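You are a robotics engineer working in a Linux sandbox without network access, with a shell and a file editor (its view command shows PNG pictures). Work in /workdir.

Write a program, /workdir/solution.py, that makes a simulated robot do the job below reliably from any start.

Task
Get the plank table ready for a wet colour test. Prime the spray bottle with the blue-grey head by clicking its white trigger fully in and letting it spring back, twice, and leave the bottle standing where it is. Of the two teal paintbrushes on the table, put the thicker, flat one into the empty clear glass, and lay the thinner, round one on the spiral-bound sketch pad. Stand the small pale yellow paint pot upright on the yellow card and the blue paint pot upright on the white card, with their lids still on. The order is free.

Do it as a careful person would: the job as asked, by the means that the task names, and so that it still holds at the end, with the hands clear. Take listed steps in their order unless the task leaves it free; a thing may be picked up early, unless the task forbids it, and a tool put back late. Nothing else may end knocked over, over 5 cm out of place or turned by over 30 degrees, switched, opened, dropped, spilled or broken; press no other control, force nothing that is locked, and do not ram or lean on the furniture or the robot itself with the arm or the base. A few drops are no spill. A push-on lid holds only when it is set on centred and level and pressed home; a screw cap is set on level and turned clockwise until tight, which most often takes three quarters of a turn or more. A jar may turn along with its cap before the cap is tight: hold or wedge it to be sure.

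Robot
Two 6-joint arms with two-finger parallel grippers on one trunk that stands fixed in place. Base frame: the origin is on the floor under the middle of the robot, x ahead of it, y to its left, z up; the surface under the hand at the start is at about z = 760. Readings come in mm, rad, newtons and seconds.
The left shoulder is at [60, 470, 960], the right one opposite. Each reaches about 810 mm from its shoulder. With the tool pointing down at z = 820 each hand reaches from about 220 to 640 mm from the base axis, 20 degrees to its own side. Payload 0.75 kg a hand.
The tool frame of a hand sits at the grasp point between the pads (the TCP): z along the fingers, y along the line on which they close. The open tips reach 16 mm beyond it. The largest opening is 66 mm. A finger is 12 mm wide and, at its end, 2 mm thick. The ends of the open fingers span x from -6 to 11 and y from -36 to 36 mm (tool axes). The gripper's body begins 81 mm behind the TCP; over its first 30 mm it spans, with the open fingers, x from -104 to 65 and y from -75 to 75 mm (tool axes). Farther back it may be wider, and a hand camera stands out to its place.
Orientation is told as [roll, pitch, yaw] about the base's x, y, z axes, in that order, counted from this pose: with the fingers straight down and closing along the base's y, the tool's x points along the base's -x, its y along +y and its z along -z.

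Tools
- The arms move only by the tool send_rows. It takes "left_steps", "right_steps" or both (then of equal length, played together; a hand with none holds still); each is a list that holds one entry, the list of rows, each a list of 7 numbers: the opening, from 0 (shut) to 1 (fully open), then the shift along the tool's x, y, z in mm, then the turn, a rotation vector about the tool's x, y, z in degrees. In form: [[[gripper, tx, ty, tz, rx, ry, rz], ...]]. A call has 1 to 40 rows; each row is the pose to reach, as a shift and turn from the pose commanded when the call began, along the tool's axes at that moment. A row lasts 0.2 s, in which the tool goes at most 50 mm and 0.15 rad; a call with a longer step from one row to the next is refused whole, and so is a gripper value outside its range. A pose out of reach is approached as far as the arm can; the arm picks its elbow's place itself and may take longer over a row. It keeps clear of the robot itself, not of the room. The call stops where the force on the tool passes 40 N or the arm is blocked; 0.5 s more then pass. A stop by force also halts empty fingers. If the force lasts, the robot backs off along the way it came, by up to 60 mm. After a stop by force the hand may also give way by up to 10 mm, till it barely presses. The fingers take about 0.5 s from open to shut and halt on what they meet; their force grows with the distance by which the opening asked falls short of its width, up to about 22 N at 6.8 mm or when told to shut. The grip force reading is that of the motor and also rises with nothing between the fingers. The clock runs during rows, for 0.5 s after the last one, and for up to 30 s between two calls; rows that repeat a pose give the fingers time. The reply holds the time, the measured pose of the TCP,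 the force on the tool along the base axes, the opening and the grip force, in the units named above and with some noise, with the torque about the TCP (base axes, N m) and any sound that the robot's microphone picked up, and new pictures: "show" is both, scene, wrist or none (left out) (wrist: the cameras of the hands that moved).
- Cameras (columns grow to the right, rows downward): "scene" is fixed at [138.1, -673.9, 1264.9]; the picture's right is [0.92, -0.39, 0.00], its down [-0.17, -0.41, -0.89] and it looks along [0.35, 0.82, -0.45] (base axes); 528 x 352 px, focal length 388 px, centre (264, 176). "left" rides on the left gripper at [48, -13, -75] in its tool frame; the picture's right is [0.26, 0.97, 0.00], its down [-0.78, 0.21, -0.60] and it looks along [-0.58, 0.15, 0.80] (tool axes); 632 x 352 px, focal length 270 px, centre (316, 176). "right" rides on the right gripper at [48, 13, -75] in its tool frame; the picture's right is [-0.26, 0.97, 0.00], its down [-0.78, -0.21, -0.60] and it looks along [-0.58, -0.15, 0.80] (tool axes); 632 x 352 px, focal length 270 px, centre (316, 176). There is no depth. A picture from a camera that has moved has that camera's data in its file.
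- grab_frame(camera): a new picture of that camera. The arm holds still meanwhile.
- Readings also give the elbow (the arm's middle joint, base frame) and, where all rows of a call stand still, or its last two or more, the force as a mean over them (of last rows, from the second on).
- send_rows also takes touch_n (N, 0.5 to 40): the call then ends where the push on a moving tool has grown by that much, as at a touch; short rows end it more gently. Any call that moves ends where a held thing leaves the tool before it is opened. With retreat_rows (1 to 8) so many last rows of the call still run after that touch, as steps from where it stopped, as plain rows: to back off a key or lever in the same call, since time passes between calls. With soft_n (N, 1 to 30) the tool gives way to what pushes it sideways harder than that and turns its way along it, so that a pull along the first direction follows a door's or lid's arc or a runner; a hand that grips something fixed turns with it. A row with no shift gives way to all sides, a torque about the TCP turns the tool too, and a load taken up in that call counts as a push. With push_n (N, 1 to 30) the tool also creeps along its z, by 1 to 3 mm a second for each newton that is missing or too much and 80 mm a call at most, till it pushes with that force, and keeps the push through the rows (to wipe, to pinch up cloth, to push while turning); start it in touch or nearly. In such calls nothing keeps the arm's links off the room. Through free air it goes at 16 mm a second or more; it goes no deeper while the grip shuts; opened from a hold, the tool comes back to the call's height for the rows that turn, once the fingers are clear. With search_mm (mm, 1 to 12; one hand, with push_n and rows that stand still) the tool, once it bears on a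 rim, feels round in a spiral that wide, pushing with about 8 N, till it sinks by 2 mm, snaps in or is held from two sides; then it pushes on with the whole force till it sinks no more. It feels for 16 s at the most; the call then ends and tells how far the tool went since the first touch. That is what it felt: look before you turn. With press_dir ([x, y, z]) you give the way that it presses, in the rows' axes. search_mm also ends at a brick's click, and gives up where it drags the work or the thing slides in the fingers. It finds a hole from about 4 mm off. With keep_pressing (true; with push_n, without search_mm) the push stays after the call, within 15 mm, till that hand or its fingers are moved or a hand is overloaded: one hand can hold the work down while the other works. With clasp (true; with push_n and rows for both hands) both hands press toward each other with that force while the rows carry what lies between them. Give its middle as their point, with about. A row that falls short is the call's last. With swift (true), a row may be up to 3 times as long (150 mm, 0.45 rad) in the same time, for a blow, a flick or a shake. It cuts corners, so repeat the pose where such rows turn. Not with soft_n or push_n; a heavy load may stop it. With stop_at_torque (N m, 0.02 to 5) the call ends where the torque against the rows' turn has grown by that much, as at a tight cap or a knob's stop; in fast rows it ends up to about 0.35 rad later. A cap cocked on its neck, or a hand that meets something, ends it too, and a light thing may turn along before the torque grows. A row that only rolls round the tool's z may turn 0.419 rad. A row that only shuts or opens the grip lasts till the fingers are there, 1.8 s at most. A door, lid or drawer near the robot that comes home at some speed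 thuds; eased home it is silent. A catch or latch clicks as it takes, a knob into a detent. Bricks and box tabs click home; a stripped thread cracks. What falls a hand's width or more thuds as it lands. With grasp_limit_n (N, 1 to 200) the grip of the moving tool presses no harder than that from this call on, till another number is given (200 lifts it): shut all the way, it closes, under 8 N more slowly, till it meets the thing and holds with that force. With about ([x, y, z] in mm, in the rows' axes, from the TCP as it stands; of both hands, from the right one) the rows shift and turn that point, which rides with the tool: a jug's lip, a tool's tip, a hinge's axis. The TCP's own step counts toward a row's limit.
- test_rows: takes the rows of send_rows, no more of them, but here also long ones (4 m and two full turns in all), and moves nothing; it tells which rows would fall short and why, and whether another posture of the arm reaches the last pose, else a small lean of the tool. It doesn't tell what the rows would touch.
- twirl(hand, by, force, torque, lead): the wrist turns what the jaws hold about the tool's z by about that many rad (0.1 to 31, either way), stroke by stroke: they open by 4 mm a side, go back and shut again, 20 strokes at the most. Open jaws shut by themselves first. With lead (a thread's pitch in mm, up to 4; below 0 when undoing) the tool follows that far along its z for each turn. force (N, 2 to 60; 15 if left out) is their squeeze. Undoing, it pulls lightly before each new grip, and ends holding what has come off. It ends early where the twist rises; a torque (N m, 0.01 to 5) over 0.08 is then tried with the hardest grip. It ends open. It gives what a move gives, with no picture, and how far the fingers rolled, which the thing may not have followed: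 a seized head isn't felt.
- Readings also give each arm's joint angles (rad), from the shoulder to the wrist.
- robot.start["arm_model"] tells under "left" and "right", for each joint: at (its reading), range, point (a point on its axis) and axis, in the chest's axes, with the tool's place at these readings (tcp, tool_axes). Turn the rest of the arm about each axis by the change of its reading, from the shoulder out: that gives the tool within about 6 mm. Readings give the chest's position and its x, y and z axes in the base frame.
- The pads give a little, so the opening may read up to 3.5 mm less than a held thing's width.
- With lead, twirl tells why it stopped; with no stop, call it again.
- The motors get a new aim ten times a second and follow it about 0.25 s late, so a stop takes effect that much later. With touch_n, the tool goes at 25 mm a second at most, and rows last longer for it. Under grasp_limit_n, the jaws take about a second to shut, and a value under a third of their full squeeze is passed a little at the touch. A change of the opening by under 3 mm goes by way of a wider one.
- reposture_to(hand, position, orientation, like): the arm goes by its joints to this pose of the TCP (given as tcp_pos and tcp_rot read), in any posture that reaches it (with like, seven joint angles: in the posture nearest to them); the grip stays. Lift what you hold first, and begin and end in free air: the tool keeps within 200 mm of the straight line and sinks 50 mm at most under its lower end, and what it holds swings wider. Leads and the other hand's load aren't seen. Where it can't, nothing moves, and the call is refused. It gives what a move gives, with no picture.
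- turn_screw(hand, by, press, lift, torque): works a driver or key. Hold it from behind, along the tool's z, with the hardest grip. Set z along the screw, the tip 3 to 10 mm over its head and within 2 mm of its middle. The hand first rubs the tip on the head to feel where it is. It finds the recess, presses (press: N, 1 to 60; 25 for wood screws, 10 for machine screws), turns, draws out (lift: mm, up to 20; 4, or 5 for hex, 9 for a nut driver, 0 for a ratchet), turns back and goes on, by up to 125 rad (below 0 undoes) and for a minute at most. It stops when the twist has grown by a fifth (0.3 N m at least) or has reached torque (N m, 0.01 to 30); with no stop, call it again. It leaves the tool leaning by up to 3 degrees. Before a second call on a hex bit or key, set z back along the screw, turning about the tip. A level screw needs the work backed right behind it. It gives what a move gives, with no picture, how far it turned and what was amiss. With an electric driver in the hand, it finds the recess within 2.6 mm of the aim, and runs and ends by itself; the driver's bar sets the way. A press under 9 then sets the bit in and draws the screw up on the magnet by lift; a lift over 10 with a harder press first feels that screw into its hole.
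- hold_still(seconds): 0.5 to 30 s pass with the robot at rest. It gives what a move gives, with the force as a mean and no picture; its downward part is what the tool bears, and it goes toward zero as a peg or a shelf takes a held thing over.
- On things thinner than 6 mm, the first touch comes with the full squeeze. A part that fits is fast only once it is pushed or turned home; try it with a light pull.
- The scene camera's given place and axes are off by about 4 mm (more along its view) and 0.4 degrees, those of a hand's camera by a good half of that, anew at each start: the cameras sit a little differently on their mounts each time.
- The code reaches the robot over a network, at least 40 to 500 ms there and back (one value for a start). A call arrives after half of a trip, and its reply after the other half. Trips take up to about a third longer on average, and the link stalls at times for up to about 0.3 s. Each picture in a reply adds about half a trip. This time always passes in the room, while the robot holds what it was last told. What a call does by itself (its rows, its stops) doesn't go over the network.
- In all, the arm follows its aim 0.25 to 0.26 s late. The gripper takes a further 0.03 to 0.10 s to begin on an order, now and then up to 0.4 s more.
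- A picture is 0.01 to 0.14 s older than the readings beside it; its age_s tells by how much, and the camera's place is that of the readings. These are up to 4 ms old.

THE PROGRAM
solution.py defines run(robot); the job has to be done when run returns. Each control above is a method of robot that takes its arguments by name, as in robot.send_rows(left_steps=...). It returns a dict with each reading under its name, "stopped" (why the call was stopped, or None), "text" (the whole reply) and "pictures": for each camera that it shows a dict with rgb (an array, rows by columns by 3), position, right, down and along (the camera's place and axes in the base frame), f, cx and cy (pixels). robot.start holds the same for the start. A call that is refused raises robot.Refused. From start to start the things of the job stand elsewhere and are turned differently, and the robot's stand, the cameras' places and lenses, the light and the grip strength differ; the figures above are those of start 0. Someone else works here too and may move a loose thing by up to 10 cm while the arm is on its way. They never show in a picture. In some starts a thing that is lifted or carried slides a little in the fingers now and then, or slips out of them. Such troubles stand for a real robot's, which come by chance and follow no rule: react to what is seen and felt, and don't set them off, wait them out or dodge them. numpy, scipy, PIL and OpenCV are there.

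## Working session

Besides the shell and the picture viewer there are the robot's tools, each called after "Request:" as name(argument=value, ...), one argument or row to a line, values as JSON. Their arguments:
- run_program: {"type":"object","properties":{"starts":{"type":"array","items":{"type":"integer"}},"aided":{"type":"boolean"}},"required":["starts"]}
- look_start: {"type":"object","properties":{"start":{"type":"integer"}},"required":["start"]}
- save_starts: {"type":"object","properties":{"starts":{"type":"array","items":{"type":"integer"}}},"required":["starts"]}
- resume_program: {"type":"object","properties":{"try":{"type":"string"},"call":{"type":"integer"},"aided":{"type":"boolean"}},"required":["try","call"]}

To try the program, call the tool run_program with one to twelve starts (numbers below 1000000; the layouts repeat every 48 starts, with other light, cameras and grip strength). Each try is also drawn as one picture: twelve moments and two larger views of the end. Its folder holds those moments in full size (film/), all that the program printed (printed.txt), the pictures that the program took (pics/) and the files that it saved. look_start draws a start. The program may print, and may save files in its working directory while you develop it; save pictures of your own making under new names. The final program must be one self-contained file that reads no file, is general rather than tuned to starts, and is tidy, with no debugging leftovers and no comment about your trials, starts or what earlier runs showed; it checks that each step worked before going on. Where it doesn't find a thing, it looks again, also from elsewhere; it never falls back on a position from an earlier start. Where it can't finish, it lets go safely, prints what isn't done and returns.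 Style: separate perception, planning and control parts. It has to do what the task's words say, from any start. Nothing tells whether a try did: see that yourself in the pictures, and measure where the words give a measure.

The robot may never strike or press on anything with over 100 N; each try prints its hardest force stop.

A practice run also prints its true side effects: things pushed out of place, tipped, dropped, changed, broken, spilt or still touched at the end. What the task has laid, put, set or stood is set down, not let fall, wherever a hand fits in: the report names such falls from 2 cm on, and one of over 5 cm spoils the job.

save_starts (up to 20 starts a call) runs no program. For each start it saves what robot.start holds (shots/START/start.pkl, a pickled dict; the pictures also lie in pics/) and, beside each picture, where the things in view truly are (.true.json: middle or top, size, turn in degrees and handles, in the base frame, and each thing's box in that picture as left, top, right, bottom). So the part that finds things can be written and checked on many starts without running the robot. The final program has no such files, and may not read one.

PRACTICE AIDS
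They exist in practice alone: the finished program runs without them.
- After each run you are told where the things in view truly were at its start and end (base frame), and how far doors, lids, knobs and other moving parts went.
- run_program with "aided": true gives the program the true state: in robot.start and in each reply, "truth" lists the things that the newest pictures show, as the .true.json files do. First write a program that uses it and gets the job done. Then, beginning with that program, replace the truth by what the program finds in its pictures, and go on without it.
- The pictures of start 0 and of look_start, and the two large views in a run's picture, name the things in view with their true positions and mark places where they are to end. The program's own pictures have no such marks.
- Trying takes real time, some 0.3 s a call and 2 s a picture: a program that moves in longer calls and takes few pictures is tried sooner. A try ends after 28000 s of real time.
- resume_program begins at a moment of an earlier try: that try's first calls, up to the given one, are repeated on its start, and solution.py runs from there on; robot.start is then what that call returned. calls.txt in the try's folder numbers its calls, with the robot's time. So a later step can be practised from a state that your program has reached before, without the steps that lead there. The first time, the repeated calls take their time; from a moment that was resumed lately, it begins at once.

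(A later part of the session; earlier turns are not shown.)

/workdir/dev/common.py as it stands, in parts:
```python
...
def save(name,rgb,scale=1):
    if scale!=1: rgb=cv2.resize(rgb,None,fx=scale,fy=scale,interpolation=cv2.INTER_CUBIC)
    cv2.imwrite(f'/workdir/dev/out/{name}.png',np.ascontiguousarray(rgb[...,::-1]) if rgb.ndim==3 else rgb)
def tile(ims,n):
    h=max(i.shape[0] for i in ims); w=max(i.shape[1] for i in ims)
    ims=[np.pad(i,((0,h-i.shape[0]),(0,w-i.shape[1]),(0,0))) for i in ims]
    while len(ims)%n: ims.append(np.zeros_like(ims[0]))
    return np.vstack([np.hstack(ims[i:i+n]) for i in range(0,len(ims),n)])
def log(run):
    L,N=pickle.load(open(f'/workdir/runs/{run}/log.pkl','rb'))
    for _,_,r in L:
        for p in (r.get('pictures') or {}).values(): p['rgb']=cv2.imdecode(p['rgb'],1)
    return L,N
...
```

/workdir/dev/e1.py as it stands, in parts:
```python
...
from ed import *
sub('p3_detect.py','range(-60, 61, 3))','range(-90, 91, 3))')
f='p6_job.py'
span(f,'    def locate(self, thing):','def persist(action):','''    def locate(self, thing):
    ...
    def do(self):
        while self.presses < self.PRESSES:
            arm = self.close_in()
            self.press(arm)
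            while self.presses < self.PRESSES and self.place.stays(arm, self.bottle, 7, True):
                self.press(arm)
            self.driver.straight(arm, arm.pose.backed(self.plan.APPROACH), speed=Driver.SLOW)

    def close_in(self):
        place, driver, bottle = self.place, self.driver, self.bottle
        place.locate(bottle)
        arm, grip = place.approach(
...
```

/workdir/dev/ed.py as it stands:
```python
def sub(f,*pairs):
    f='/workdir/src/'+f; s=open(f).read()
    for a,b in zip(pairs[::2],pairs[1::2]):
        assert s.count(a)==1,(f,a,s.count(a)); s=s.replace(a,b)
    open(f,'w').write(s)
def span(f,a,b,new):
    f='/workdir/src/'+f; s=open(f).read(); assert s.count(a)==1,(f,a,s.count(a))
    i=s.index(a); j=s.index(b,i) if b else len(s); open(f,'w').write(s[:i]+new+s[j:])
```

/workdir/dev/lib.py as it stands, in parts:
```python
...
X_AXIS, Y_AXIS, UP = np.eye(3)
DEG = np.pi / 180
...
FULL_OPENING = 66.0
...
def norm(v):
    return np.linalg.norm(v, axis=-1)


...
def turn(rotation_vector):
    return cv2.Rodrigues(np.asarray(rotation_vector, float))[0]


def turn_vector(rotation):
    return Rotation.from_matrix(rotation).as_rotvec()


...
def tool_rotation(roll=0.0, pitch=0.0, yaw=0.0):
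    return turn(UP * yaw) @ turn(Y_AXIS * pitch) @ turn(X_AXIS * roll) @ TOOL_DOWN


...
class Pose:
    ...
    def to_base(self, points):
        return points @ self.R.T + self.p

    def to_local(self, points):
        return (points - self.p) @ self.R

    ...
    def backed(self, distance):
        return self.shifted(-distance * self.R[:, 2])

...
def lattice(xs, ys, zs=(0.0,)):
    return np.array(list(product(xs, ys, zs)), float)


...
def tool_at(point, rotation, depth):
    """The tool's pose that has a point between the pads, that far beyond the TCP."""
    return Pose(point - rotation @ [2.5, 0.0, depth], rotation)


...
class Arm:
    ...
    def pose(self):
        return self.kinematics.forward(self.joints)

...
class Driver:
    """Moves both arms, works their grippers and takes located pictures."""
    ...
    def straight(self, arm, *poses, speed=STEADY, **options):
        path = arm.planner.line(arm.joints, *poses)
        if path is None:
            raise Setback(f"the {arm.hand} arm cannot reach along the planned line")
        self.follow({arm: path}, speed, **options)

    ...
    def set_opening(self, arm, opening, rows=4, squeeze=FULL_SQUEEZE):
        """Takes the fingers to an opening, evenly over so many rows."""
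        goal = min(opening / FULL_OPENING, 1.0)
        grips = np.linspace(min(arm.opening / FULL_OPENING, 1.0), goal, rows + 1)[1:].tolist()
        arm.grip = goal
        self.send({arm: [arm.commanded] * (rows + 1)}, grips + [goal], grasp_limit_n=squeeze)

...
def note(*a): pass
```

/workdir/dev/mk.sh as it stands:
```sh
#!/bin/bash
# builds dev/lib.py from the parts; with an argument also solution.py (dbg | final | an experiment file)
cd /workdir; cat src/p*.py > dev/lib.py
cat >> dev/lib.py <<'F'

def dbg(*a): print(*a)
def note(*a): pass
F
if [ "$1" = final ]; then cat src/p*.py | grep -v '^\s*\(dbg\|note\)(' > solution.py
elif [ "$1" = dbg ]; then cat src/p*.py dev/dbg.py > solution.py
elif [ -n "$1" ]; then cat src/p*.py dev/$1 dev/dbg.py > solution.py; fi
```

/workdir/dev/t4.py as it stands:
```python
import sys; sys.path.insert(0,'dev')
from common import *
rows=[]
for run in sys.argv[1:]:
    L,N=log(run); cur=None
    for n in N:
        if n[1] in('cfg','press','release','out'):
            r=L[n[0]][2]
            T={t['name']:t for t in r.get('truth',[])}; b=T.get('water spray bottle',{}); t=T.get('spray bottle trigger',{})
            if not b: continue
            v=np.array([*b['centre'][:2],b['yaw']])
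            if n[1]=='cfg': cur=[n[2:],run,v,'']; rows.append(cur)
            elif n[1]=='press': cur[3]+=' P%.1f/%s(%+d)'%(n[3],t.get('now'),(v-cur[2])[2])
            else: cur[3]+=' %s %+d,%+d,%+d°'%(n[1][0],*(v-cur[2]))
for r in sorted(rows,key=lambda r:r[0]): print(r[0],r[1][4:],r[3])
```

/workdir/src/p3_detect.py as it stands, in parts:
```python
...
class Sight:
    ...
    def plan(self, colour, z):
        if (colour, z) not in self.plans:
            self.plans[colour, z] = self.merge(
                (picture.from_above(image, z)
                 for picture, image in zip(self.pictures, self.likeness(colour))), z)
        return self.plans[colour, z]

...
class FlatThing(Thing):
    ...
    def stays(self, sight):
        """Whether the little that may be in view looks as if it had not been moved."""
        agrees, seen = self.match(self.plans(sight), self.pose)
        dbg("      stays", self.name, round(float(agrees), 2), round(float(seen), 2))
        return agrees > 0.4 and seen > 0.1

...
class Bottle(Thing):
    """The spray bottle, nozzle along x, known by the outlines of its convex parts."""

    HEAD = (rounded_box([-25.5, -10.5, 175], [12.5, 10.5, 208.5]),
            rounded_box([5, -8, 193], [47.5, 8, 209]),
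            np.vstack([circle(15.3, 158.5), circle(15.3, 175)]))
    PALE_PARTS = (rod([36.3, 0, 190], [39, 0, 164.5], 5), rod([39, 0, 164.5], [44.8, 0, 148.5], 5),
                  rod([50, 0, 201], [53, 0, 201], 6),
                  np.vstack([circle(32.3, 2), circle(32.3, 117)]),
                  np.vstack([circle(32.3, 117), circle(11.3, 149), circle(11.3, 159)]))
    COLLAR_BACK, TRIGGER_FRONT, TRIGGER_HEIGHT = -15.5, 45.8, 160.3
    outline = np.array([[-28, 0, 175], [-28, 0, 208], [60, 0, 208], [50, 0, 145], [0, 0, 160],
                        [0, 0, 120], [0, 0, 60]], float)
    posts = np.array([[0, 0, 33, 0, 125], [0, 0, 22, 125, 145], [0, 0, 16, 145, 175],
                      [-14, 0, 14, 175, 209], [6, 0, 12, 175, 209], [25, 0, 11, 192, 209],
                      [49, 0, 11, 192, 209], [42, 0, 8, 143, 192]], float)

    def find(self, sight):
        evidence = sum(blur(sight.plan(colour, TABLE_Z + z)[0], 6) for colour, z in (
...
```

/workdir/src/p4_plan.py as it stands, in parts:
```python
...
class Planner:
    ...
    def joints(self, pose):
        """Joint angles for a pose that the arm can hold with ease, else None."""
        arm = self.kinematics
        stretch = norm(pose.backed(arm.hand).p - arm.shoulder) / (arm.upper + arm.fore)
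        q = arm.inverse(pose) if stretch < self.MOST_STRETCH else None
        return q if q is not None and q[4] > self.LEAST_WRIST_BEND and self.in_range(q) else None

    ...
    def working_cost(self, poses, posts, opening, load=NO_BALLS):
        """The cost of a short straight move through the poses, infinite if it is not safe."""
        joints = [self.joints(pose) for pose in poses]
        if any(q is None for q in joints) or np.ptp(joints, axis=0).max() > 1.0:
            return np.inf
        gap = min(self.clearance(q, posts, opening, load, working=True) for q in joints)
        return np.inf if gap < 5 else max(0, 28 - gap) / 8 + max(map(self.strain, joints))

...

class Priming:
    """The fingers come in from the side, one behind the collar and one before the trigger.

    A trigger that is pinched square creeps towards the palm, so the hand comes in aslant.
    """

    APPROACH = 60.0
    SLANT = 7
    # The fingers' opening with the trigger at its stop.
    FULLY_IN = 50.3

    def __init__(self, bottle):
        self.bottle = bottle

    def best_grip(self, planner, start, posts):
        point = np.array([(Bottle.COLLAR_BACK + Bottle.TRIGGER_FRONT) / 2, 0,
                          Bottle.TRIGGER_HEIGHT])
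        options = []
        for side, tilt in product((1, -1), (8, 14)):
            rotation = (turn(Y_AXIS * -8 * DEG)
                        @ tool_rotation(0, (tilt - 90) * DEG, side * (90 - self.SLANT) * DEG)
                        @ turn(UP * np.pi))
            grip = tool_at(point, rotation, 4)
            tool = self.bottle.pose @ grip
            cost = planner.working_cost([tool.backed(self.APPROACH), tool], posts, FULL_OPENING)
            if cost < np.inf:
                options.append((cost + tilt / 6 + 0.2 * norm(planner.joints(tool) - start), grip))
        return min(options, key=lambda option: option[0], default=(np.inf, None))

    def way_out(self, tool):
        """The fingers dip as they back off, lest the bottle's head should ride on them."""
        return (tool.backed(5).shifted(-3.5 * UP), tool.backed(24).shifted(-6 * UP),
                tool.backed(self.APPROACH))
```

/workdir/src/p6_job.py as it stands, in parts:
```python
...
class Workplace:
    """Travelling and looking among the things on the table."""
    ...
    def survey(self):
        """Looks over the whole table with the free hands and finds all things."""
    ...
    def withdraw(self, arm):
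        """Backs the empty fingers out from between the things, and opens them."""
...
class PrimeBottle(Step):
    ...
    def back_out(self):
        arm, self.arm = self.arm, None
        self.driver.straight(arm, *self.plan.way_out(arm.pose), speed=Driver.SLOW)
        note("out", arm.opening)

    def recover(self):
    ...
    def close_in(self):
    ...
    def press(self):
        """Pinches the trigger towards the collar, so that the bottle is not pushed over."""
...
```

```bash
cd /workdir; python3 - <<'E'
import sys; sys.path.insert(0,'dev')
from common import *
L,N=log('016_start0')
last=None
for c,(n,kw,r) in enumerate(L[:110]):
    T={t['name']:t for t in r.get('truth',[])}; b=T.get('water spray bottle')
    if b and c>70:
        v=(b['centre'],b['yaw'],b['tilt'])
        if v!=last: print(c,n,r.get('left_tcp_pos'),v)
        last=v
print([n for n in N if n[1] in('cfg','out')][:10])
from lib import *
from scipy.spatial import KDTree
def surf():
    out={}
    a=np.linspace(0,2*np.pi,120)
    def rev(prof): return np.vstack([np.c_[r*np.cos(a),r*np.sin(a),z+0*a] for r,z in prof])
    out['cone']=rev([(np.interp(z,[117,149,159],[32.3,11.3,11.3]),z) for z in np.arange(117,159,.5)])
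    out['collar']=rev([(15.3,z) for z in np.arange(158.5,175,.5)])
    out['head']=lattice(np.arange(-25.5,12,.5),np.arange(-10.5,10.6,.5),[175.])
    t=np.vstack([np.linspace([36.3,0,190],[39,0,164.5],50),np.linspace([39,0,164.5],[44.8,0,148.5],40)])
    return out,t
S,Tr=surf(); K={k:KDTree(v) for k,v in S.items()}; KT=KDTree(Tr)
face=np.array([[np.interp(z,[-40,-16,15],[-19,-11.7,-2.5])*(1-u)+u*np.interp(z,[-40,-16,15],[26,18.4,7.9]),33,z] for z in np.arange(-40,15.1,.7) for u in np.linspace(0,1,25)])
for slant,depth,height,roll,tilt in [(0,4,166.1,8,8),(5,3.5,165,13,8),(10,3.5,167.5,13,8),(7,4,164.9,8,8),(5,6.5,167.5,7,8),(10,6.5,167.5,7,8),(8,6.3,166.3,7,8),(8,6.3,166.3,4,8),(8,6.3,165,4,8),(8,6.3,165,4,14),(8,6.3,166.3,7,14),(8,6.3,165,2,2)]:
    point=np.array([14.9,0,height-33*np.sin(roll*DEG)])
    R=turn(Y_AXIS*-roll*DEG)@tool_rotation(0,(tilt-90)*DEG,(90-slant)*DEG)@turn(UP*np.pi)
    g=tool_at(point,R,depth); P=g.to_base(np.vstack([face,face*[1,-1,1]]))
    print((slant,depth,height,roll,tilt),'up %.1f'%R[2,0],{k:round(float(t.query(P)[0].min()),1) for k,t in K.items()},'trig %.1f'%(KT.query(P)[0].min()-5))
E
```

```text
71 send_rows [469.4, 72.7, 905.7] ([471.0, 65.0, 864.0], 97.0, 1)
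72 send_rows [469.6, 72.8, 905.7] ([472.0, 57.0, 864.0], 100.0, 0)
73 send_rows [415.4, 51.5, 912.3] ([472.0, 56.0, 864.0], 98.0, 0)
83 send_rows [468.3, 67.1, 907.2] ([471.0, 62.0, 865.0], 97.0, 2)
84 send_rows [468.9, 68.0, 906.1] ([470.0, 57.0, 864.0], 100.0, 0)
85 send_rows [469.8, 66.8, 907.7] ([470.0, 61.0, 866.0], 100.0, 2)
86 send_rows [469.9, 67.8, 907.0] ([468.0, 59.0, 864.0], 102.0, 0)
87 send_rows [413.5, 51.2, 919.4] ([445.0, 55.0, 864.0], 135.0, 0)
88 send_rows [420.5, 41.5, 1052.4] ([450.0, 91.0, 804.0], 47.0, 90)
89 grab_frame None ([451.0, 92.0, 804.0], 47.0, 90)
90 send_rows [431.6, 95.1, 1070.7] ([450.0, 91.0, 804.0], 47.0, 90)
91 grab_frame None ([451.0, 93.0, 804.0], 47.0, 90)
94 send_rows [344.3, 512.5, 1049.8] ([455.0, 96.0, 803.0], 46.0, 90)
[(34, 'cfg', 10, 6.5, 167.5, 7), (39, 'out', 65.5), (50, 'cfg', 10, 3.5, 167.5, 13), (55, 'out', 66.0), (68, 'cfg', 10, 3.5, 165, 7), (73, 'out', 65.5), (82, 'cfg', 5, 3.5, 165, 13), (87, 'out', 66.1)]
(0, 4, 166.1, 8, 8) up 1.0 {'cone': 4.4, 'collar': 2.7, 'head': 2.9} trig 2.0
(5, 3.5, 165, 13, 8) up 1.0 {'cone': 0.1, 'collar': 3.8, 'head': 8.0} trig 1.9
(10, 3.5, 167.5, 13, 8) up 1.0 {'cone': 0.9, 'collar': 3.4, 'head': 4.8} trig 2.8
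(7, 4, 164.9, 8, 8) up 1.0 {'cone': 3.6, 'collar': 3.0, 'head': 2.4} trig 1.8
(5, 6.5, 167.5, 7, 8) up 1.0 {'cone': 5.7, 'collar': 2.5, 'head': 0.3} trig 2.7
(10, 6.5, 167.5, 7, 8) up 1.0 {'cone': 5.9, 'collar': 2.7, 'head': 0.2} trig 3.1
(8, 6.3, 166.3, 7, 8) up 1.0 {'cone': 5.6, 'collar': 2.7, 'head': 0.5} trig 2.5
(8, 6.3, 166.3, 4, 8) up 1.0 {'cone': 6.3, 'collar': 2.7, 'head': 0.1} trig 2.3
(8, 6.3, 165, 4, 8) up 1.0 {'cone': 6.3, 'collar': 2.7, 'head': 0.2} trig 1.8
(8, 6.3, 165, 4, 14) up 1.0 {'cone': 6.4, 'collar': 2.7, 'head': 0.1} trig 1.8
(8, 6.3, 166.3, 7, 14) up 1.0 {'cone': 5.8, 'collar': 2.7, 'head': 0.2} trig 2.4
(8, 6.3, 165, 2, 2) up 1.0 {'cone': 6.6, 'collar': 2.8, 'head': 0.1} trig 1.7
```

```bash
cd /workdir; python3 - <<'E'
import sys; sys.path.insert(0,'dev')
from ed import *
span('p4_plan.py','class Priming:',None,'''class Priming:
    """The fingers come in from the side, one behind the collar and one before the trigger.

    The hand is rolled so that the rear finger passes between the bottle's head and shoulder,
    and comes in aslant because a trigger that is pinched square creeps towards the palm.
    """

    APPROACH = 60.0
    ROLL = 9 * DEG
    # The fingers' opening with the trigger at its stop.
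    FULLY_IN = 50.5

    def __init__(self, bottle):
        self.bottle = bottle

    def best_grip(self, planner, start, posts):
        point = np.array([(Bottle.COLLAR_BACK + Bottle.TRIGGER_FRONT) / 2, 0,
                          Bottle.TRIGGER_HEIGHT])
        options = []
        for side, slant, tilt in product((1, -1), (8, 4, 12), (8, 14)):
            rotation = (turn(Y_AXIS * -self.ROLL)
                        @ tool_rotation(0, (tilt - 90) * DEG, side * (90 - slant) * DEG)
                        @ turn(UP * np.pi))
            grip = tool_at(point, rotation, 6.5)
            tool = self.bottle.pose @ grip
            cost = planner.working_cost([tool.backed(self.APPROACH), tool], posts, FULL_OPENING)
            if cost < np.inf:
                options.append((cost + abs(slant - 8) / 2 + tilt / 6
                                + 0.2 * norm(planner.joints(tool) - start), grip))
        return min(options, key=lambda option: option[0], default=(np.inf, None))
''')
sub('p3_detect.py','-15.5, 45.8, 160.3','-15.5, 45.0, 161.5')
sub('p6_job.py','''        self.driver.straight(arm, *self.plan.way_out(arm.pose), speed=Driver.SLOW)
        note("out", arm.opening)
''','''        self.driver.straight(arm, arm.pose.backed(self.plan.APPROACH), speed=Driver.SLOW)
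        note("out", arm.opening)
        if not self.place.stays(arm, self.bottle, 7):
            self.place.withdraw(arm)
''')
E
cat > dev/x_bottle.py <<'E'

def run(robot):
    global _SHOW
    place = Workplace(robot)
    place.survey()
    step = PrimeBottle("prime", place)
    for k in range(4):
        _SHOW = None
        step.close_in()
        _SHOW = 'wrist'
        place.driver.set_opening(step.arm, 66, 1)
        note("cfg", step.arm.hand)
        step.press(); step.press(); step.back_out()
E
dev/mk.sh x_bottle.py; grep -n "def withdraw" -A12 src/p6_job.py
```

```text
151:    def withdraw(self, arm):
152-        """Backs the empty fingers out from between the things, and opens them."""
153-        for distance in (60, 35):
154-            if arm.planner.clearance(arm.joints, self.posts(), arm.opening) > 40:
155-                break
156-            q = arm.planner.joints(arm.pose.backed(distance))
157-            if q is not None and arm.planner.clearance(q, Thing.posts, working=True) > 0:
158-                self.driver.straight(arm, arm.pose.backed(distance))
159-        if arm.grip < 1:
160-            self.driver.set_opening(arm, FULL_OPENING)
161-
162-    def clear_hands(self):
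163-        for arm in self.arms:
```

Request:
run_program(
  starts=[0,3,16,20,28],
  aided=true,
)

```text
start 0: the program ran to its end; ended at 244 s after 98 calls; force stops 0; side effects: mister was pushed out of place; picture: runs/017_start0/film.png
truly, at the start (base frame, mm): spray bottle trigger middle [485.0, 78.0, 928.0], turned to -0.0 degrees (shut 0.0, open 20.0); flat paintbrush middle [375.0, 290.0, 767.0], turned -90.0 degrees; mixing glass middle [572.0, 73.0, 797.0], turned 6.0 degrees; round paintbrush middle [395.0, -220.0, 764.0], turned -21.0 degrees; sketch pad middle [657.0, -101.0, 769.0], turned -173.0 degrees; paint pot middle [450.0, 200.0, 770.0], turned 90.0 degrees; painting card middle [373.0, 102.0, 760.0], turned 96.0 degrees; paint pot middle [470.0, -90.0, 770.0], turned 90.0 degrees; painting card middle [379.0, -89.0, 760.0], turned -100.0 degrees; paint pot lid middle [470.0, -90.0, 781.0], turned 90.0 degrees; water spray bottle middle [485.0, 51.0, 864.0], turned 90.0 degrees; paint pot lid middle [420.0, -315.0, 781.0], turned -69.0 degrees; paint pot middle [420.0, -315.0, 770.0], turned -69.0 degrees; paint pot lid middle [455.0, -380.0, 781.0], turned -136.0 degrees; paint pot middle [455.0, -380.0, 770.0], turned -136.0 degrees; paint pot lid middle [425.0, -440.0, 781.0], turned 157.0 degrees
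truly, at the end (base frame, mm): spray bottle trigger middle [420.0, 78.0, 928.0], turned to -0.0 degrees (shut 0.0, open 20.0); flat paintbrush middle [375.0, 290.0, 767.0], turned -90.0 degrees; mixing glass middle [572.0, 73.0, 797.0], turned 6.0 degrees; round paintbrush middle [395.0, -220.0, 764.0], turned -21.0 degrees; sketch pad middle [657.0, -101.0, 769.0], turned -173.0 degrees; paint pot middle [450.0, 200.0, 770.0], turned 90.0 degrees; painting card middle [373.0, 102.0, 760.0], turned 96.0 degrees; paint pot middle [470.0, -90.0, 770.0], turned 90.0 degrees; painting card middle [379.0, -89.0, 760.0], turned -100.0 degrees; water spray bottle middle [439.0, 60.0, 864.0], turned 135.0 degrees; paint pot lid middle [470.0, -90.0, 781.0], turned 90.0 degrees; paint pot lid middle [450.0, 200.0, 781.0], turned 90.0 degrees; top page middle [658.0, -98.0, 772.0], turned to -0.0 degrees (shut 0.0, open 182.0); paint pot lid middle [420.0, -315.0, 781.0], turned -69.0 degrees; paint pot middle [420.0, -315.0, 770.0], turned -69.0 degrees; paint pot lid middle [455.0, -380.0, 781.0], turned -136.0 degrees
truly, parts that move: spray bottle trigger turns from 0 (shut) to 20 (open) degrees: -0 at the start, -0 to 20 on the way, -0 at the end; top page turns from 0 (shut) to 182 (open) degrees: -0 at the start, -0 to -0 on the way, -0 at the end
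cpu 58.6

start 3: the program ran to its end; ended at 246 s after 94 calls; force stops 0; side effects: none; picture: runs/017_start3/film.png
truly, at the start (base frame, mm): spray bottle trigger middle [535.0, 78.0, 928.0], turned to -0.0 degrees (shut 0.0, open 20.0); flat paintbrush middle [478.0, 283.0, 767.0], turned -1.0 degrees; mixing glass middle [634.0, 226.0, 797.0], turned -118.0 degrees; round paintbrush middle [503.0, -230.0, 764.0], turned 143.0 degrees; sketch pad middle [609.0, -182.0, 769.0], turned -180.0 degrees; paint pot middle [500.0, 200.0, 770.0], turned 90.0 degrees; painting card middle [440.0, 180.0, 760.0], turned 90.0 degrees; paint pot middle [520.0, -90.0, 770.0], turned 90.0 degrees; painting card middle [431.0, -82.0, 760.0], turned 93.0 degrees; water spray bottle middle [535.0, 51.0, 864.0], turned 90.0 degrees; paint pot lid middle [520.0, -90.0, 781.0], turned 90.0 degrees; paint pot lid middle [500.0, 200.0, 781.0], turned 90.0 degrees; paint pot lid middle [470.0, -315.0, 781.0], turned -69.0 degrees; paint pot middle [470.0, -315.0, 770.0], turned -69.0 degrees; top page middle [610.0, -180.0, 772.0], turned to -0.0 degrees (shut 0.0, open 182.0); paint pot lid middle [505.0, -380.0, 781.0], turned -136.0 degrees
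truly, at the end (base frame, mm): spray bottle trigger middle [520.0, 75.0, 928.0], turned to -0.0 degrees (shut 0.0, open 20.0); flat paintbrush middle [478.0, 283.0, 767.0], turned -1.0 degrees; mixing glass middle [634.0, 226.0, 797.0], turned -118.0 degrees; round paintbrush middle [503.0, -230.0, 764.0], turned 143.0 degrees; sketch pad middle [609.0, -182.0, 769.0], turned -180.0 degrees; paint pot middle [500.0, 200.0, 770.0], turned 90.0 degrees; painting card middle [440.0, 180.0, 760.0], turned 90.0 degrees; painting card middle [431.0, -82.0, 760.0], turned 93.0 degrees; water spray bottle middle [524.0, 49.0, 864.0], turned 100.0 degrees; paint pot lid middle [520.0, -90.0, 781.0], turned 90.0 degrees; paint pot lid middle [500.0, 200.0, 781.0], turned 90.0 degrees; top page middle [610.0, -180.0, 772.0], turned to -0.0 degrees (shut 0.0, open 182.0); paint pot lid middle [475.0, -440.0, 781.0], turned 157.0 degrees; paint pot lid middle [500.0, -500.0, 781.0], turned 90.0 degrees; ink pad middle [465.0, -595.0, 766.0], turned 94.0 degrees; paint pot middle [475.0, -440.0, 770.0], turned 157.0 degrees
truly, parts that move: spray bottle trigger turns from 0 (shut) to 20 (open) degrees: -0 at the start, -0 to 20 on the way, -0 at the end; top page turns from 0 (shut) to 182 (open) degrees: -0 at the start, -0 to -0 on the way, -0 at the end
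cpu 57.5

start 16: the program ran to its end; ended at 244 s after 94 calls; force stops 0; side effects: none; picture: runs/017_start16/film.png
truly, at the start (base frame, mm): spray bottle trigger middle [485.0, -22.0, 928.0], turned to -0.0 degrees (shut 0.0, open 20.0); flat paintbrush middle [400.0, 212.0, 767.0], turned 20.0 degrees; mixing glass middle [614.0, 28.0, 797.0], turned 6.0 degrees; round paintbrush middle [510.0, -330.0, 764.0], turned -103.0 degrees; sketch pad middle [615.0, -246.0, 769.0], turned -2.0 degrees; paint pot middle [450.0, 100.0, 770.0], turned 90.0 degrees; painting card middle [390.0, 80.0, 760.0], turned 90.0 degrees; paint pot middle [470.0, -190.0, 770.0], turned 90.0 degrees; painting card middle [395.0, -299.0, 760.0], turned -66.0 degrees; paint pot lid middle [450.0, 100.0, 781.0], turned 90.0 degrees; water spray bottle middle [485.0, -49.0, 864.0], turned 90.0 degrees; paint pot lid middle [470.0, -190.0, 781.0], turned 90.0 degrees; paint pot lid middle [420.0, -415.0, 781.0], turned -69.0 degrees; paint pot middle [420.0, -415.0, 770.0], turned -69.0 degrees; top page middle [614.0, -248.0, 772.0], turned to -0.0 degrees (shut 0.0, open 182.0); paint pot lid middle [455.0, -480.0, 781.0], turned -136.0 degrees
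truly, at the end (base frame, mm): spray bottle trigger middle [477.0, -21.0, 928.0], turned to -0.0 degrees (shut 0.0, open 20.0); flat paintbrush middle [400.0, 212.0, 767.0], turned 20.0 degrees; mixing glass middle [614.0, 28.0, 797.0], turned 6.0 degrees; round paintbrush middle [510.0, -330.0, 764.0], turned -103.0 degrees; sketch pad middle [615.0, -246.0, 769.0], turned -2.0 degrees; paint pot middle [450.0, 100.0, 770.0], turned 90.0 degrees; painting card middle [390.0, 80.0, 760.0], turned 90.0 degrees; paint pot middle [470.0, -190.0, 770.0], turned 90.0 degrees; painting card middle [395.0, -299.0, 760.0], turned -66.0 degrees; water spray bottle middle [477.0, -48.0, 864.0], turned 89.0 degrees; paint pot lid middle [470.0, -190.0, 781.0], turned 90.0 degrees; paint pot lid middle [450.0, 100.0, 781.0], turned 90.0 degrees; top page middle [614.0, -248.0, 772.0], turned to -0.0 degrees (shut 0.0, open 182.0); paint pot lid middle [420.0, -415.0, 781.0], turned -69.0 degrees; paint pot middle [420.0, -415.0, 770.0], turned -69.0 degrees; coloured pencil middle [811.0, -51.0, 764.0], turned -178.0 degrees
truly, parts that move: spray bottle trigger turns from 0 (shut) to 20 (open) degrees: -0 at the start, -0 to 20 on the way, -0 at the end; top page turns from 0 (shut) to 182 (open) degrees: -0 at the start, -0 to -0 on the way, -0 at the end
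cpu 60.0

start 20: the program ran to its end; ended at 214 s after 89 calls; force stops 0; side effects: none; picture: runs/017_start20/film.png
truly, at the start (base frame, mm): spray bottle trigger middle [485.0, 78.0, 928.0], turned to -0.0 degrees (shut 0.0, open 20.0); flat paintbrush middle [528.0, 301.0, 767.0], turned 174.0 degrees; mixing glass middle [610.0, 99.0, 797.0], turned 47.0 degrees; round paintbrush middle [550.0, -333.0, 764.0], turned 106.0 degrees; sketch pad middle [645.0, -134.0, 769.0], turned 6.0 degrees; painting card middle [372.0, 234.0, 760.0], turned 87.0 degrees; paint pot middle [470.0, -90.0, 770.0], turned 90.0 degrees; painting card middle [390.0, -100.0, 760.0], turned 90.0 degrees; paint pot lid middle [470.0, -90.0, 781.0], turned 90.0 degrees; water spray bottle middle [485.0, 51.0, 864.0], turned 90.0 degrees; paint pot lid middle [420.0, -315.0, 781.0], turned -69.0 degrees; paint pot middle [420.0, -315.0, 770.0], turned -69.0 degrees; paint pot lid middle [455.0, -380.0, 781.0], turned -136.0 degrees; paint pot middle [455.0, -380.0, 770.0], turned -136.0 degrees; paint pot lid middle [425.0, -440.0, 781.0], turned 157.0 degrees; top page middle [644.0, -137.0, 772.0], turned to -0.0 degrees (shut 0.0, open 182.0)
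truly, at the end (base frame, mm): spray bottle trigger middle [477.0, 78.0, 928.0], turned to -0.0 degrees (shut 0.0, open 20.0); flat paintbrush middle [528.0, 301.0, 767.0], turned 174.0 degrees; mixing glass middle [610.0, 99.0, 797.0], turned 47.0 degrees; round paintbrush middle [550.0, -333.0, 764.0], turned 106.0 degrees; sketch pad middle [645.0, -134.0, 769.0], turned 6.0 degrees; painting card middle [372.0, 234.0, 760.0], turned 87.0 degrees; paint pot middle [470.0, -90.0, 770.0], turned 90.0 degrees; painting card middle [390.0, -100.0, 760.0], turned 90.0 degrees; water spray bottle middle [478.0, 51.0, 864.0], turned 92.0 degrees; paint pot lid middle [470.0, -90.0, 781.0], turned 90.0 degrees; paint pot lid middle [450.0, 200.0, 781.0], turned 90.0 degrees; paint pot lid middle [450.0, -500.0, 781.0], turned 90.0 degrees; paint pot lid middle [425.0, -440.0, 781.0], turned 157.0 degrees; paint pot middle [450.0, -500.0, 770.0], turned 90.0 degrees; paint pot middle [425.0, -440.0, 770.0], turned 157.0 degrees; ink pad middle [415.0, -595.0, 766.0], turned 94.0 degrees
truly, parts that move: spray bottle trigger turns from 0 (shut) to 20 (open) degrees: -0 at the start, -0 to 20 on the way, -0 at the end; top page turns from 0 (shut) to 182 (open) degrees: -0 at the start, -0 to -0 on the way, -0 at the end
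cpu 56.0

start 28: the program ran to its end; ended at 249 s after 96 calls; force stops 0; side effects: none; picture: runs/017_start28/film.png
truly, at the start (base frame, mm): spray bottle trigger middle [535.0, 78.0, 928.0], turned to -0.0 degrees (shut 0.0, open 20.0); flat paintbrush middle [645.0, 339.0, 767.0], turned 5.0 degrees; mixing glass middle [633.0, 110.0, 797.0], turned 125.0 degrees; round paintbrush middle [503.0, -230.0, 764.0], turned 143.0 degrees; sketch pad middle [609.0, -182.0, 769.0], turned -180.0 degrees; paint pot middle [500.0, 200.0, 770.0], turned 90.0 degrees; painting card middle [440.0, 180.0, 760.0], turned 90.0 degrees; paint pot middle [520.0, -90.0, 770.0], turned 90.0 degrees; painting card middle [440.0, -100.0, 760.0], turned 90.0 degrees; paint pot lid middle [500.0, 200.0, 781.0], turned 90.0 degrees; water spray bottle middle [535.0, 51.0, 864.0], turned 90.0 degrees; paint pot lid middle [520.0, -90.0, 781.0], turned 90.0 degrees; paint pot lid middle [470.0, -315.0, 781.0], turned -69.0 degrees; paint pot middle [470.0, -315.0, 770.0], turned -69.0 degrees; top page middle [610.0, -180.0, 772.0], turned to -0.0 degrees (shut 0.0, open 182.0)
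truly, at the end (base frame, mm): spray bottle trigger middle [533.0, 68.0, 928.0], turned to -0.0 degrees (shut 0.0, open 20.0); flat paintbrush middle [645.0, 339.0, 767.0], turned 5.0 degrees; mixing glass middle [633.0, 110.0, 797.0], turned 125.0 degrees; round paintbrush middle [503.0, -230.0, 764.0], turned 143.0 degrees; sketch pad middle [609.0, -182.0, 769.0], turned -180.0 degrees; paint pot middle [500.0, 200.0, 770.0], turned 90.0 degrees; painting card middle [440.0, 180.0, 760.0], turned 90.0 degrees; paint pot middle [520.0, -90.0, 770.0], turned 90.0 degrees; painting card middle [440.0, -100.0, 760.0], turned 90.0 degrees; water spray bottle middle [532.0, 42.0, 864.0], turned 88.0 degrees; paint pot lid middle [520.0, -90.0, 781.0], turned 90.0 degrees; paint pot lid middle [500.0, 200.0, 781.0], turned 90.0 degrees; top page middle [610.0, -180.0, 772.0], turned to -0.0 degrees (shut 0.0, open 182.0); paint pot lid middle [470.0, -315.0, 781.0], turned -69.0 degrees; paint pot middle [470.0, -315.0, 770.0], turned -69.0 degrees; coloured pencil middle [861.0, 49.0, 764.0], turned -178.0 degrees
truly, parts that move: spray bottle trigger turns from 0 (shut) to 20 (open) degrees: -0 at the start, -0 to 20 on the way, -0 at the end; top page turns from 0 (shut) to 182 (open) degrees: -0 at the start, -0 to -0 on the way, -0 at the end
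cpu 61.9
```

```bash
cd /workdir; python3 dev/t4.py $(cd runs; ls -d 017_*) | cut -c1-160
```

```text
('left',) start0  P49.4/20.0(-2) r -1,+4,+0° P49.4/20.0(-2) r -2,+3,+0° o -6,+3,+6°
('left',) start0  P49.3/20.0(-3) r -2,+2,+1° P49.7/20.0(-1) r -2,+2,+1° o -11,-1,+13°
('left',) start0  P49.7/20.0(-3) r -2,+2,+1° P49.3/20.0(-2) r -4,+4,+0° o -23,+7,+21°
('left',) start20  P49.3/20.0(-3) r -1,+2,+0° P49.6/20.0(-2) r -1,-1,+1° o -1,-1,+1°
('left',) start20  P49.7/20.0(-3) r -1,+2,+0° P49.4/20.0(-3) r -2,+2,-1° o -2,+2,-1°
('left',) start20  P49.5/20.0(-2) r -1,+0,+1° P49.4/20.0(-1) r -2,-1,+1° o -2,-1,+1°
('left',) start20  P49.4/20.0(-3) r -1,-2,+1° P49.7/20.0(-2) r -2,+0,+1° o -2,+0,+1°
('left',) start3  P49.8/20.0(-2) r -1,-1,+1° P49.7/20.0(-1) r -3,+0,+2° o -3,+0,+2°
('left',) start3  P49.6/20.0(-2) r -1,+1,+1° P49.8/20.0(-1) r -2,-1,+2° o -2,-1,+2°
('left',) start3  P49.9/20.0(-2) r -2,+3,+0° P49.7/20.0(-2) r -3,-1,+3° o -3,-1,+3°
('left',) start3  P48.8/20.0(-2) r +0,-2,+2° P49.4/20.0(+0) r -3,+0,+3° o -3,+0,+3°
('right',) start0  P49.8/20.0(-1) r -5,+3,+2° P49.6/20.0(+2) r -6,+0,+5° o -6,+0,+5°
('right',) start16  P49.4/20.0(-2) r -1,+2,+1° P49.3/20.0(-1) r -2,+1,-1° o -2,+1,-1°
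('right',) start16  P49.6/20.0(-2) r +0,-1,+1° P49.2/20.0(-2) r -1,-1,-1° o -1,-1,-1°
('right',) start16  P49.8/20.0(-3) r -1,-2,+1° P49.7/20.0(-2) r -3,+2,+1° o -3,+2,+1°
('right',) start16  P49.7/20.0(-2) r +0,+0,+1° P48.9/20.0(-2) r -2,-1,+0° o -2,-1,+0°
('right',) start28  P49.5/20.0(-2) r -1,-2,+0° P49.5/20.0(-1) r -1,-3,+1° o -1,-3,+1°
('right',) start28  P49.7/20.0(-3) r -1,+4,-1° P49.7/20.0(-4) r -1,-1,-1° o -1,-1,-1°
('right',) start28  P49.6/20.0(-2) r -1,-1,+1° P49.8/20.0(-1) r -2,-1,+1° o -2,-1,+1°
('right',) start28  P49.5/20.0(-2) r +0,-3,+1° P49.4/20.0(-1) r +1,-4,-3° o +1,-4,-3°
```

```bash
cd /workdir; python3 - <<'E'
import sys; sys.path.insert(0,'dev')
from common import *
ims=[]
for run in ('017_start0','017_start3','017_start20'):
    L,N=log(run)
    cs=[n[0] for n in N if n[1]=='cfg']; rel=[n[0] for n in N if n[1]=='release']
    for c in (cs[1],rel[3]):
        im=list(L[c][2]['pictures'].values())[0]['rgb'][60:300,190:470]
        ims.append(np.uint8(255*(im/255.)**0.6))
    print(run,[(L[c][2]['left_tcp_pos'],L[c][2]['left_tcp_rot']) for c in (cs[1],rel[3])])
save('a',tile(ims[0::2]+ims[1::2],3),1.7)
E
grep "at bottle" runs/017_start{0,3,20}/dbg.txt | cut -c1-140; grep -B3 -A12 "released\|\[3[0-9]\] *pressed" runs/017_start0/dbg.txt | grep move | head
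```

```text
017_start0 [([471.6, 65.9, 909.5], [-0.537, 1.365, 2.859]), ([473.5, 65.9, 908.1], [-0.553, 1.361, 2.845])]
017_start3 [([525.2, 43.7, 927.9], [-1.234, 1.382, 2.063]), ([526.6, 43.6, 926.8], [-1.232, 1.38, 2.063])]
017_start20 [([468.0, 36.9, 922.5], [-0.963, 1.379, 2.281]), ([469.3, 36.8, 921.4], [-0.953, 1.379, 2.291])]
runs/017_start0/dbg.txt:[32]   at bottle [ 1.4 -1.3  0.2]
runs/017_start0/dbg.txt:[49]   at bottle [ 0.2 -0.4 -0.7]
runs/017_start0/dbg.txt:[65]   at bottle [ 1.9  0.2 -1.1]
runs/017_start0/dbg.txt:[89]   at bottle [ 1.7 -0.7  0.2]
runs/017_start3/dbg.txt:[32]   at bottle [-0.1  0.5  0.5]
runs/017_start3/dbg.txt:[50]   at bottle [0.  0.3 0.1]
runs/017_start3/dbg.txt:[67]   at bottle [ 0.4 -0.3  0. ]
runs/017_start3/dbg.txt:[87]   at bottle [-1.9 -1.8  0.3]
runs/017_start20/dbg.txt:[36]   at bottle [-0.3 -0.8  0.2]
runs/017_start20/dbg.txt:[52]   at bottle [ 0.9  0.3 -0.7]
runs/017_start20/dbg.txt:[67]   at bottle [-0.6 -0.5 -0.1]
runs/017_start20/dbg.txt:[82]   at bottle [ 0.   0.2 -0.3]
[32]   move left [477.   57.9 921.3] err [0.3 1.1 1.5] open 66.2
[38]   move left [419.   49.1 927.5] err [-0.4 -0.6  0.3] open 66.1
[39]   found spray bottle (array([478.5,  45.4, 760. ]), 95, 'moved', array([-4.6,  2.8,  0. ]))
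[41]   move left [ 423.4   39.5 1056.6] err [-1.1  0.1 -3.5] open 66.1
[42]   found spray bottle (array([477. ,  45.6, 760. ]), 96, 'moved', array([-1.5,  0.2,  0. ]))
```

View /workdir/dev/out/a.png

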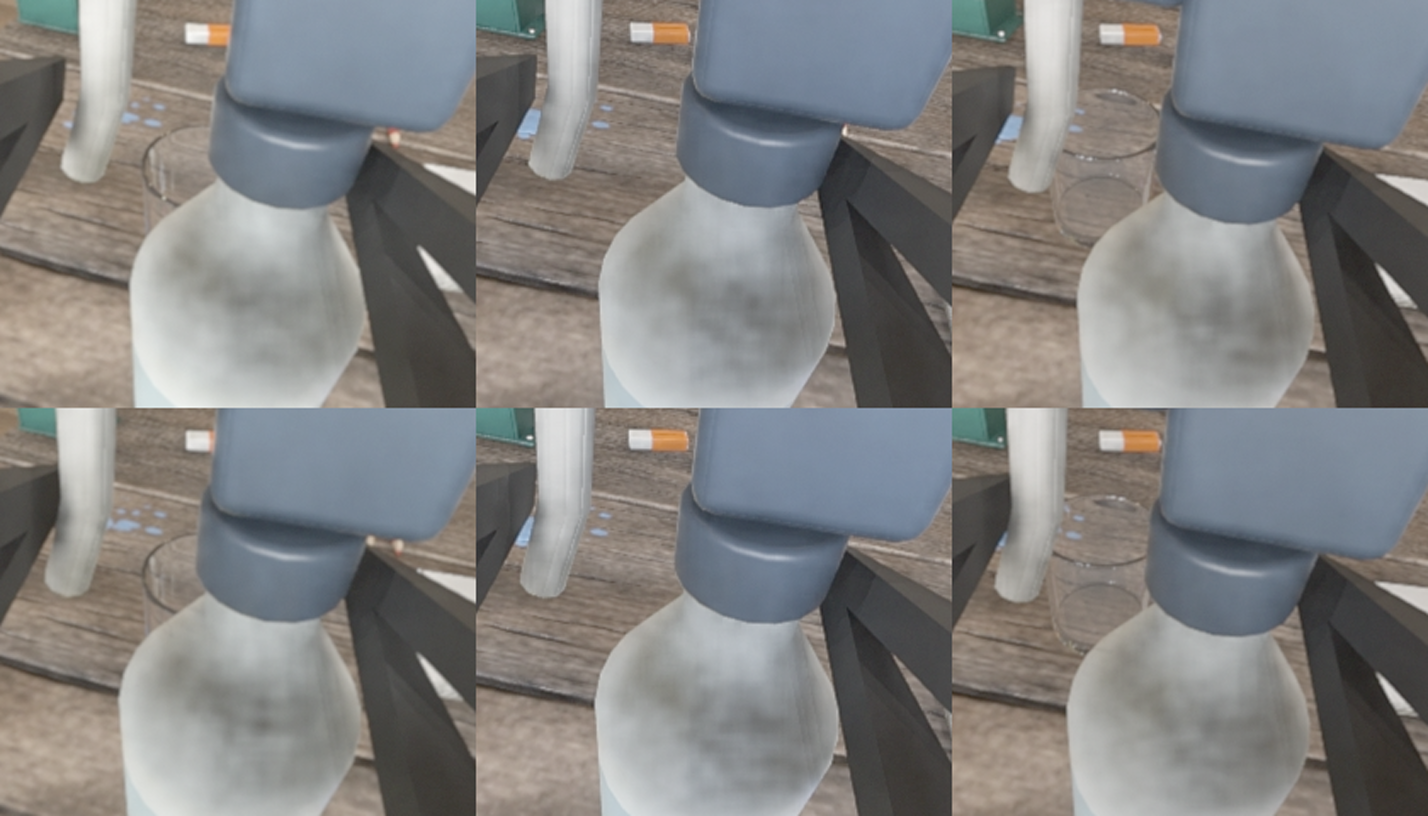

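```bash
cd /workdir; cat > dev/x_press.py <<'E'

def run(robot):
    global _SHOW
    place = Workplace(robot)
    place.survey()
    step = PrimeBottle("prime", place)
    for k in range(2):
        _SHOW = None
        step.close_in()
        _SHOW = 'wrist'
        step.press(); step.press()
        arm = step.arm; p0 = arm.pose
        send = place.driver.read
        def read(reply):
            send(reply); note("w", p0.to_local(arm.pose.p), turn_vector(p0.R.T @ arm.pose.R) / DEG)
        place.driver.read = read; place.driver.ROWS_A_CALL = 1
        place.driver.straight(arm, arm.pose.backed(60), speed=Driver.SLOW)
        place.driver.read = send; place.driver.ROWS_A_CALL = 20
E
dev/mk.sh x_press.py; cat > dev/t5.py <<'E'
import sys; sys.path.insert(0,'dev')
from common import *
for run in sys.argv[1:]:
    L,N=log(run)
    for n in N:
        if n[1] in('w','release'):
            r=L[n[0]][2]; T={t['name']:t for t in r.get('truth',[])}; b=T.get('water spray bottle',{})
            print(*n,b.get('centre'),b.get('yaw'),b.get('tilt'))
E
```

```text
(no output)
```

Request:
run_program(
  starts=[0],
  aided=true,
)

```text
start 0: the program ran to its end; ended at 158 s after 87 calls; force stops 0; side effects: none; picture: runs/018_start0/film.png
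truly, at the start (base frame, mm): spray bottle trigger middle [485.0, 78.0, 928.0], turned to -0.0 degrees (shut 0.0, open 20.0); flat paintbrush middle [375.0, 290.0, 767.0], turned -90.0 degrees; mixing glass middle [572.0, 73.0, 797.0], turned 6.0 degrees; round paintbrush middle [395.0, -220.0, 764.0], turned -21.0 degrees; sketch pad middle [657.0, -101.0, 769.0], turned -173.0 degrees; paint pot middle [450.0, 200.0, 770.0], turned 90.0 degrees; painting card middle [373.0, 102.0, 760.0], turned 96.0 degrees; paint pot middle [470.0, -90.0, 770.0], turned 90.0 degrees; painting card middle [379.0, -89.0, 760.0], turned -100.0 degrees; paint pot lid middle [470.0, -90.0, 781.0], turned 90.0 degrees; water spray bottle middle [485.0, 51.0, 864.0], turned 90.0 degrees; paint pot lid middle [420.0, -315.0, 781.0], turned -69.0 degrees; paint pot middle [420.0, -315.0, 770.0], turned -69.0 degrees; paint pot lid middle [455.0, -380.0, 781.0], turned -136.0 degrees; paint pot middle [455.0, -380.0, 770.0], turned -136.0 degrees; paint pot lid middle [425.0, -440.0, 781.0], turned 157.0 degrees
truly, at the end (base frame, mm): spray bottle trigger middle [479.0, 77.0, 928.0], turned to -0.0 degrees (shut 0.0, open 20.0); flat paintbrush middle [375.0, 290.0, 767.0], turned -90.0 degrees; mixing glass middle [572.0, 73.0, 797.0], turned 6.0 degrees; round paintbrush middle [395.0, -220.0, 764.0], turned -21.0 degrees; sketch pad middle [657.0, -101.0, 769.0], turned -173.0 degrees; paint pot middle [450.0, 200.0, 770.0], turned 90.0 degrees; painting card middle [373.0, 102.0, 760.0], turned 96.0 degrees; paint pot middle [470.0, -90.0, 770.0], turned 90.0 degrees; painting card middle [379.0, -89.0, 760.0], turned -100.0 degrees; water spray bottle middle [480.0, 51.0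, 864.0], turned 92.0 degrees; paint pot lid middle [470.0, -90.0, 781.0], turned 90.0 degrees; paint pot lid middle [450.0, 200.0, 781.0], turned 90.0 degrees; paint pot lid middle [450.0, -500.0, 781.0], turned 90.0 degrees; paint pot lid middle [425.0, -440.0, 781.0], turned 157.0 degrees; ink pad middle [415.0, -595.0, 766.0], turned 94.0 degrees; top page middle [658.0, -98.0, 772.0], turned to -0.0 degrees (shut 0.0, open 182.0)
truly, parts that move: spray bottle trigger turns from 0 (shut) to 20 (open) degrees: -0 at the start, -0 to 20 on the way, -0 at the end; top page turns from 0 (shut) to 182 (open) degrees: -0 at the start, -0 to -0 on the way, -0 at the end
cpu 39.1
```

```bash
cd /workdir; python3 dev/t5.py 018_start0
```

```text
34 release 65.8 [483.0, 53.0, 864.0] 91.0 0
36 release 66.3 [482.0, 53.0, 864.0] 89.0 0
37 w [ 1.6  0.1 -1.4] [-0.  -0.1 -0.4] [482.0, 53.0, 864.0] 89.0 0
38 w [ 1.8  0.6 -2.7] [-0.1 -0.1 -0.4] [482.0, 53.0, 864.0] 89.0 0
39 w [ 1.8  1.1 -4.6] [-0.1 -0.1 -0.4] [482.0, 53.0, 864.0] 89.0 0
40 w [ 1.3  1.2 -7.7] [-0.1 -0.1 -0.5] [482.0, 53.0, 864.0] 89.0 0
41 w [  1.6   1.1 -11.9] [-0.2 -0.1 -0.4] [482.0, 53.0, 864.0] 89.0 0
42 w [  0.7   1.8 -16.3] [-0.2  0.  -0.5] [482.0, 53.0, 864.0] 89.0 0
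43 w [  0.8   1.4 -21.3] [-0.2 -0.  -0.5] [482.0, 53.0, 864.0] 89.0 0
44 w [  0.9   0.9 -27.2] [-0.2 -0.2 -0.5] [482.0, 53.0, 864.0] 89.0 0
45 w [  1.6   1.4 -31.9] [-0.2 -0.1 -0.5] [482.0, 53.0, 864.0] 89.0 0
46 w [  1.4   1.7 -38.7] [-0.2 -0.  -0.3] [482.0, 53.0, 864.0] 89.0 0
47 w [  0.8   1.  -42.9] [-0.2 -0.  -0.3] [482.0, 53.0, 864.0] 89.0 0
48 w [  1.2   1.3 -47.9] [-0.2 -0.  -0.4] [482.0, 53.0, 864.0] 89.0 0
49 w [  0.7   1.2 -51.3] [-0.2  0.  -0.4] [482.0, 53.0, 864.0] 89.0 0
50 w [  0.3   0.8 -53.5] [-0.2  0.  -0.4] [482.0, 53.0, 864.0] 89.0 0
51 w [  0.3   0.7 -56.4] [-0.2  0.  -0.4] [482.0, 53.0, 864.0] 89.0 0
52 w [  0.    0.8 -58.6] [-0.3  0.  -0.4] [482.0, 53.0, 864.0] 89.0 0
53 w [  0.    1.4 -60.3] [-0.1  0.  -0.4] [482.0, 53.0, 864.0] 89.0 0
54 w [  0.2   1.2 -60.4] [-0.1  0.  -0.4] [482.0, 53.0, 864.0] 89.0 0
55 w [  0.3   1.1 -60.5] [-0.1  0.  -0.4] [482.0, 53.0, 864.0] 89.0 0
66 release 65.5 [481.0, 51.0, 864.0] 91.0 0
68 release 66.1 [480.0, 51.0, 864.0] 92.0 0
69 w [-0.6 -0.8  0.2] [ 0.2 -0.3  0.4] [480.0, 51.0, 864.0] 92.0 0
70 w [ 0.6 -0.7 -0.4] [ 0.2 -0.4  0.3] [480.0, 51.0, 864.0] 92.0 0
71 w [ 1.2  0.4 -3.2] [ 0.1 -0.3  0.2] [480.0, 51.0, 864.0] 92.0 0
72 w [-0.4  0.4 -6.2] [ 0.1 -0.2  0.1] [480.0, 51.0, 864.0] 92.0 0
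73 w [ 0.7  0.9 -9.6] [-0.1 -0.1  0.1] [480.0, 51.0, 864.0] 92.0 0
74 w [ -0.7   0.5 -14.2] [-0.  -0.1  0.2] [480.0, 51.0, 864.0] 92.0 0
75 w [ -0.5   1.4 -19.1] [-0.1 -0.1  0.2] [480.0, 51.0, 864.0] 92.0 0
76 w [ -1.    1.8 -25.4] [0.  0.  0.1] [480.0, 51.0, 864.0] 92.0 0
77 w [ -1.    2.3 -32.1] [-0.2  0.   0. ] [480.0, 51.0, 864.0] 92.0 0
78 w [ -2.1   2.  -37.6] [-0.1  0.   0. ] [480.0, 51.0, 864.0] 92.0 0
79 w [ -1.7   2.  -43.2] [-0.1  0.1 -0. ] [480.0, 51.0, 864.0] 92.0 0
80 w [ -1.1   2.3 -48.7] [-0.2  0.   0. ] [480.0, 51.0, 864.0] 92.0 0
81 w [ -1.4   2.  -52.1] [-0.1  0.1  0.1] [480.0, 51.0, 864.0] 92.0 0
82 w [ -1.2   2.  -55.6] [-0.2  0.2  0.1] [480.0, 51.0, 864.0] 92.0 0
83 w [ -0.6   2.3 -57.8] [-0.1  0.2  0.1] [480.0, 51.0, 864.0] 92.0 0
84 w [ -0.3   1.7 -59.3] [-0.1  0.2  0.1] [480.0, 51.0, 864.0] 92.0 0
85 w [ -0.7   1.4 -60.6] [-0.1  0.2  0.1] [480.0, 51.0, 864.0] 92.0 0
86 w [ -0.3   1.2 -61.1] [-0.1  0.2  0.1] [480.0, 51.0, 864.0] 92.0 0
87 w [ -0.2   1.1 -61.2] [-0.1  0.2  0.1] [480.0, 51.0, 864.0] 92.0 0
```

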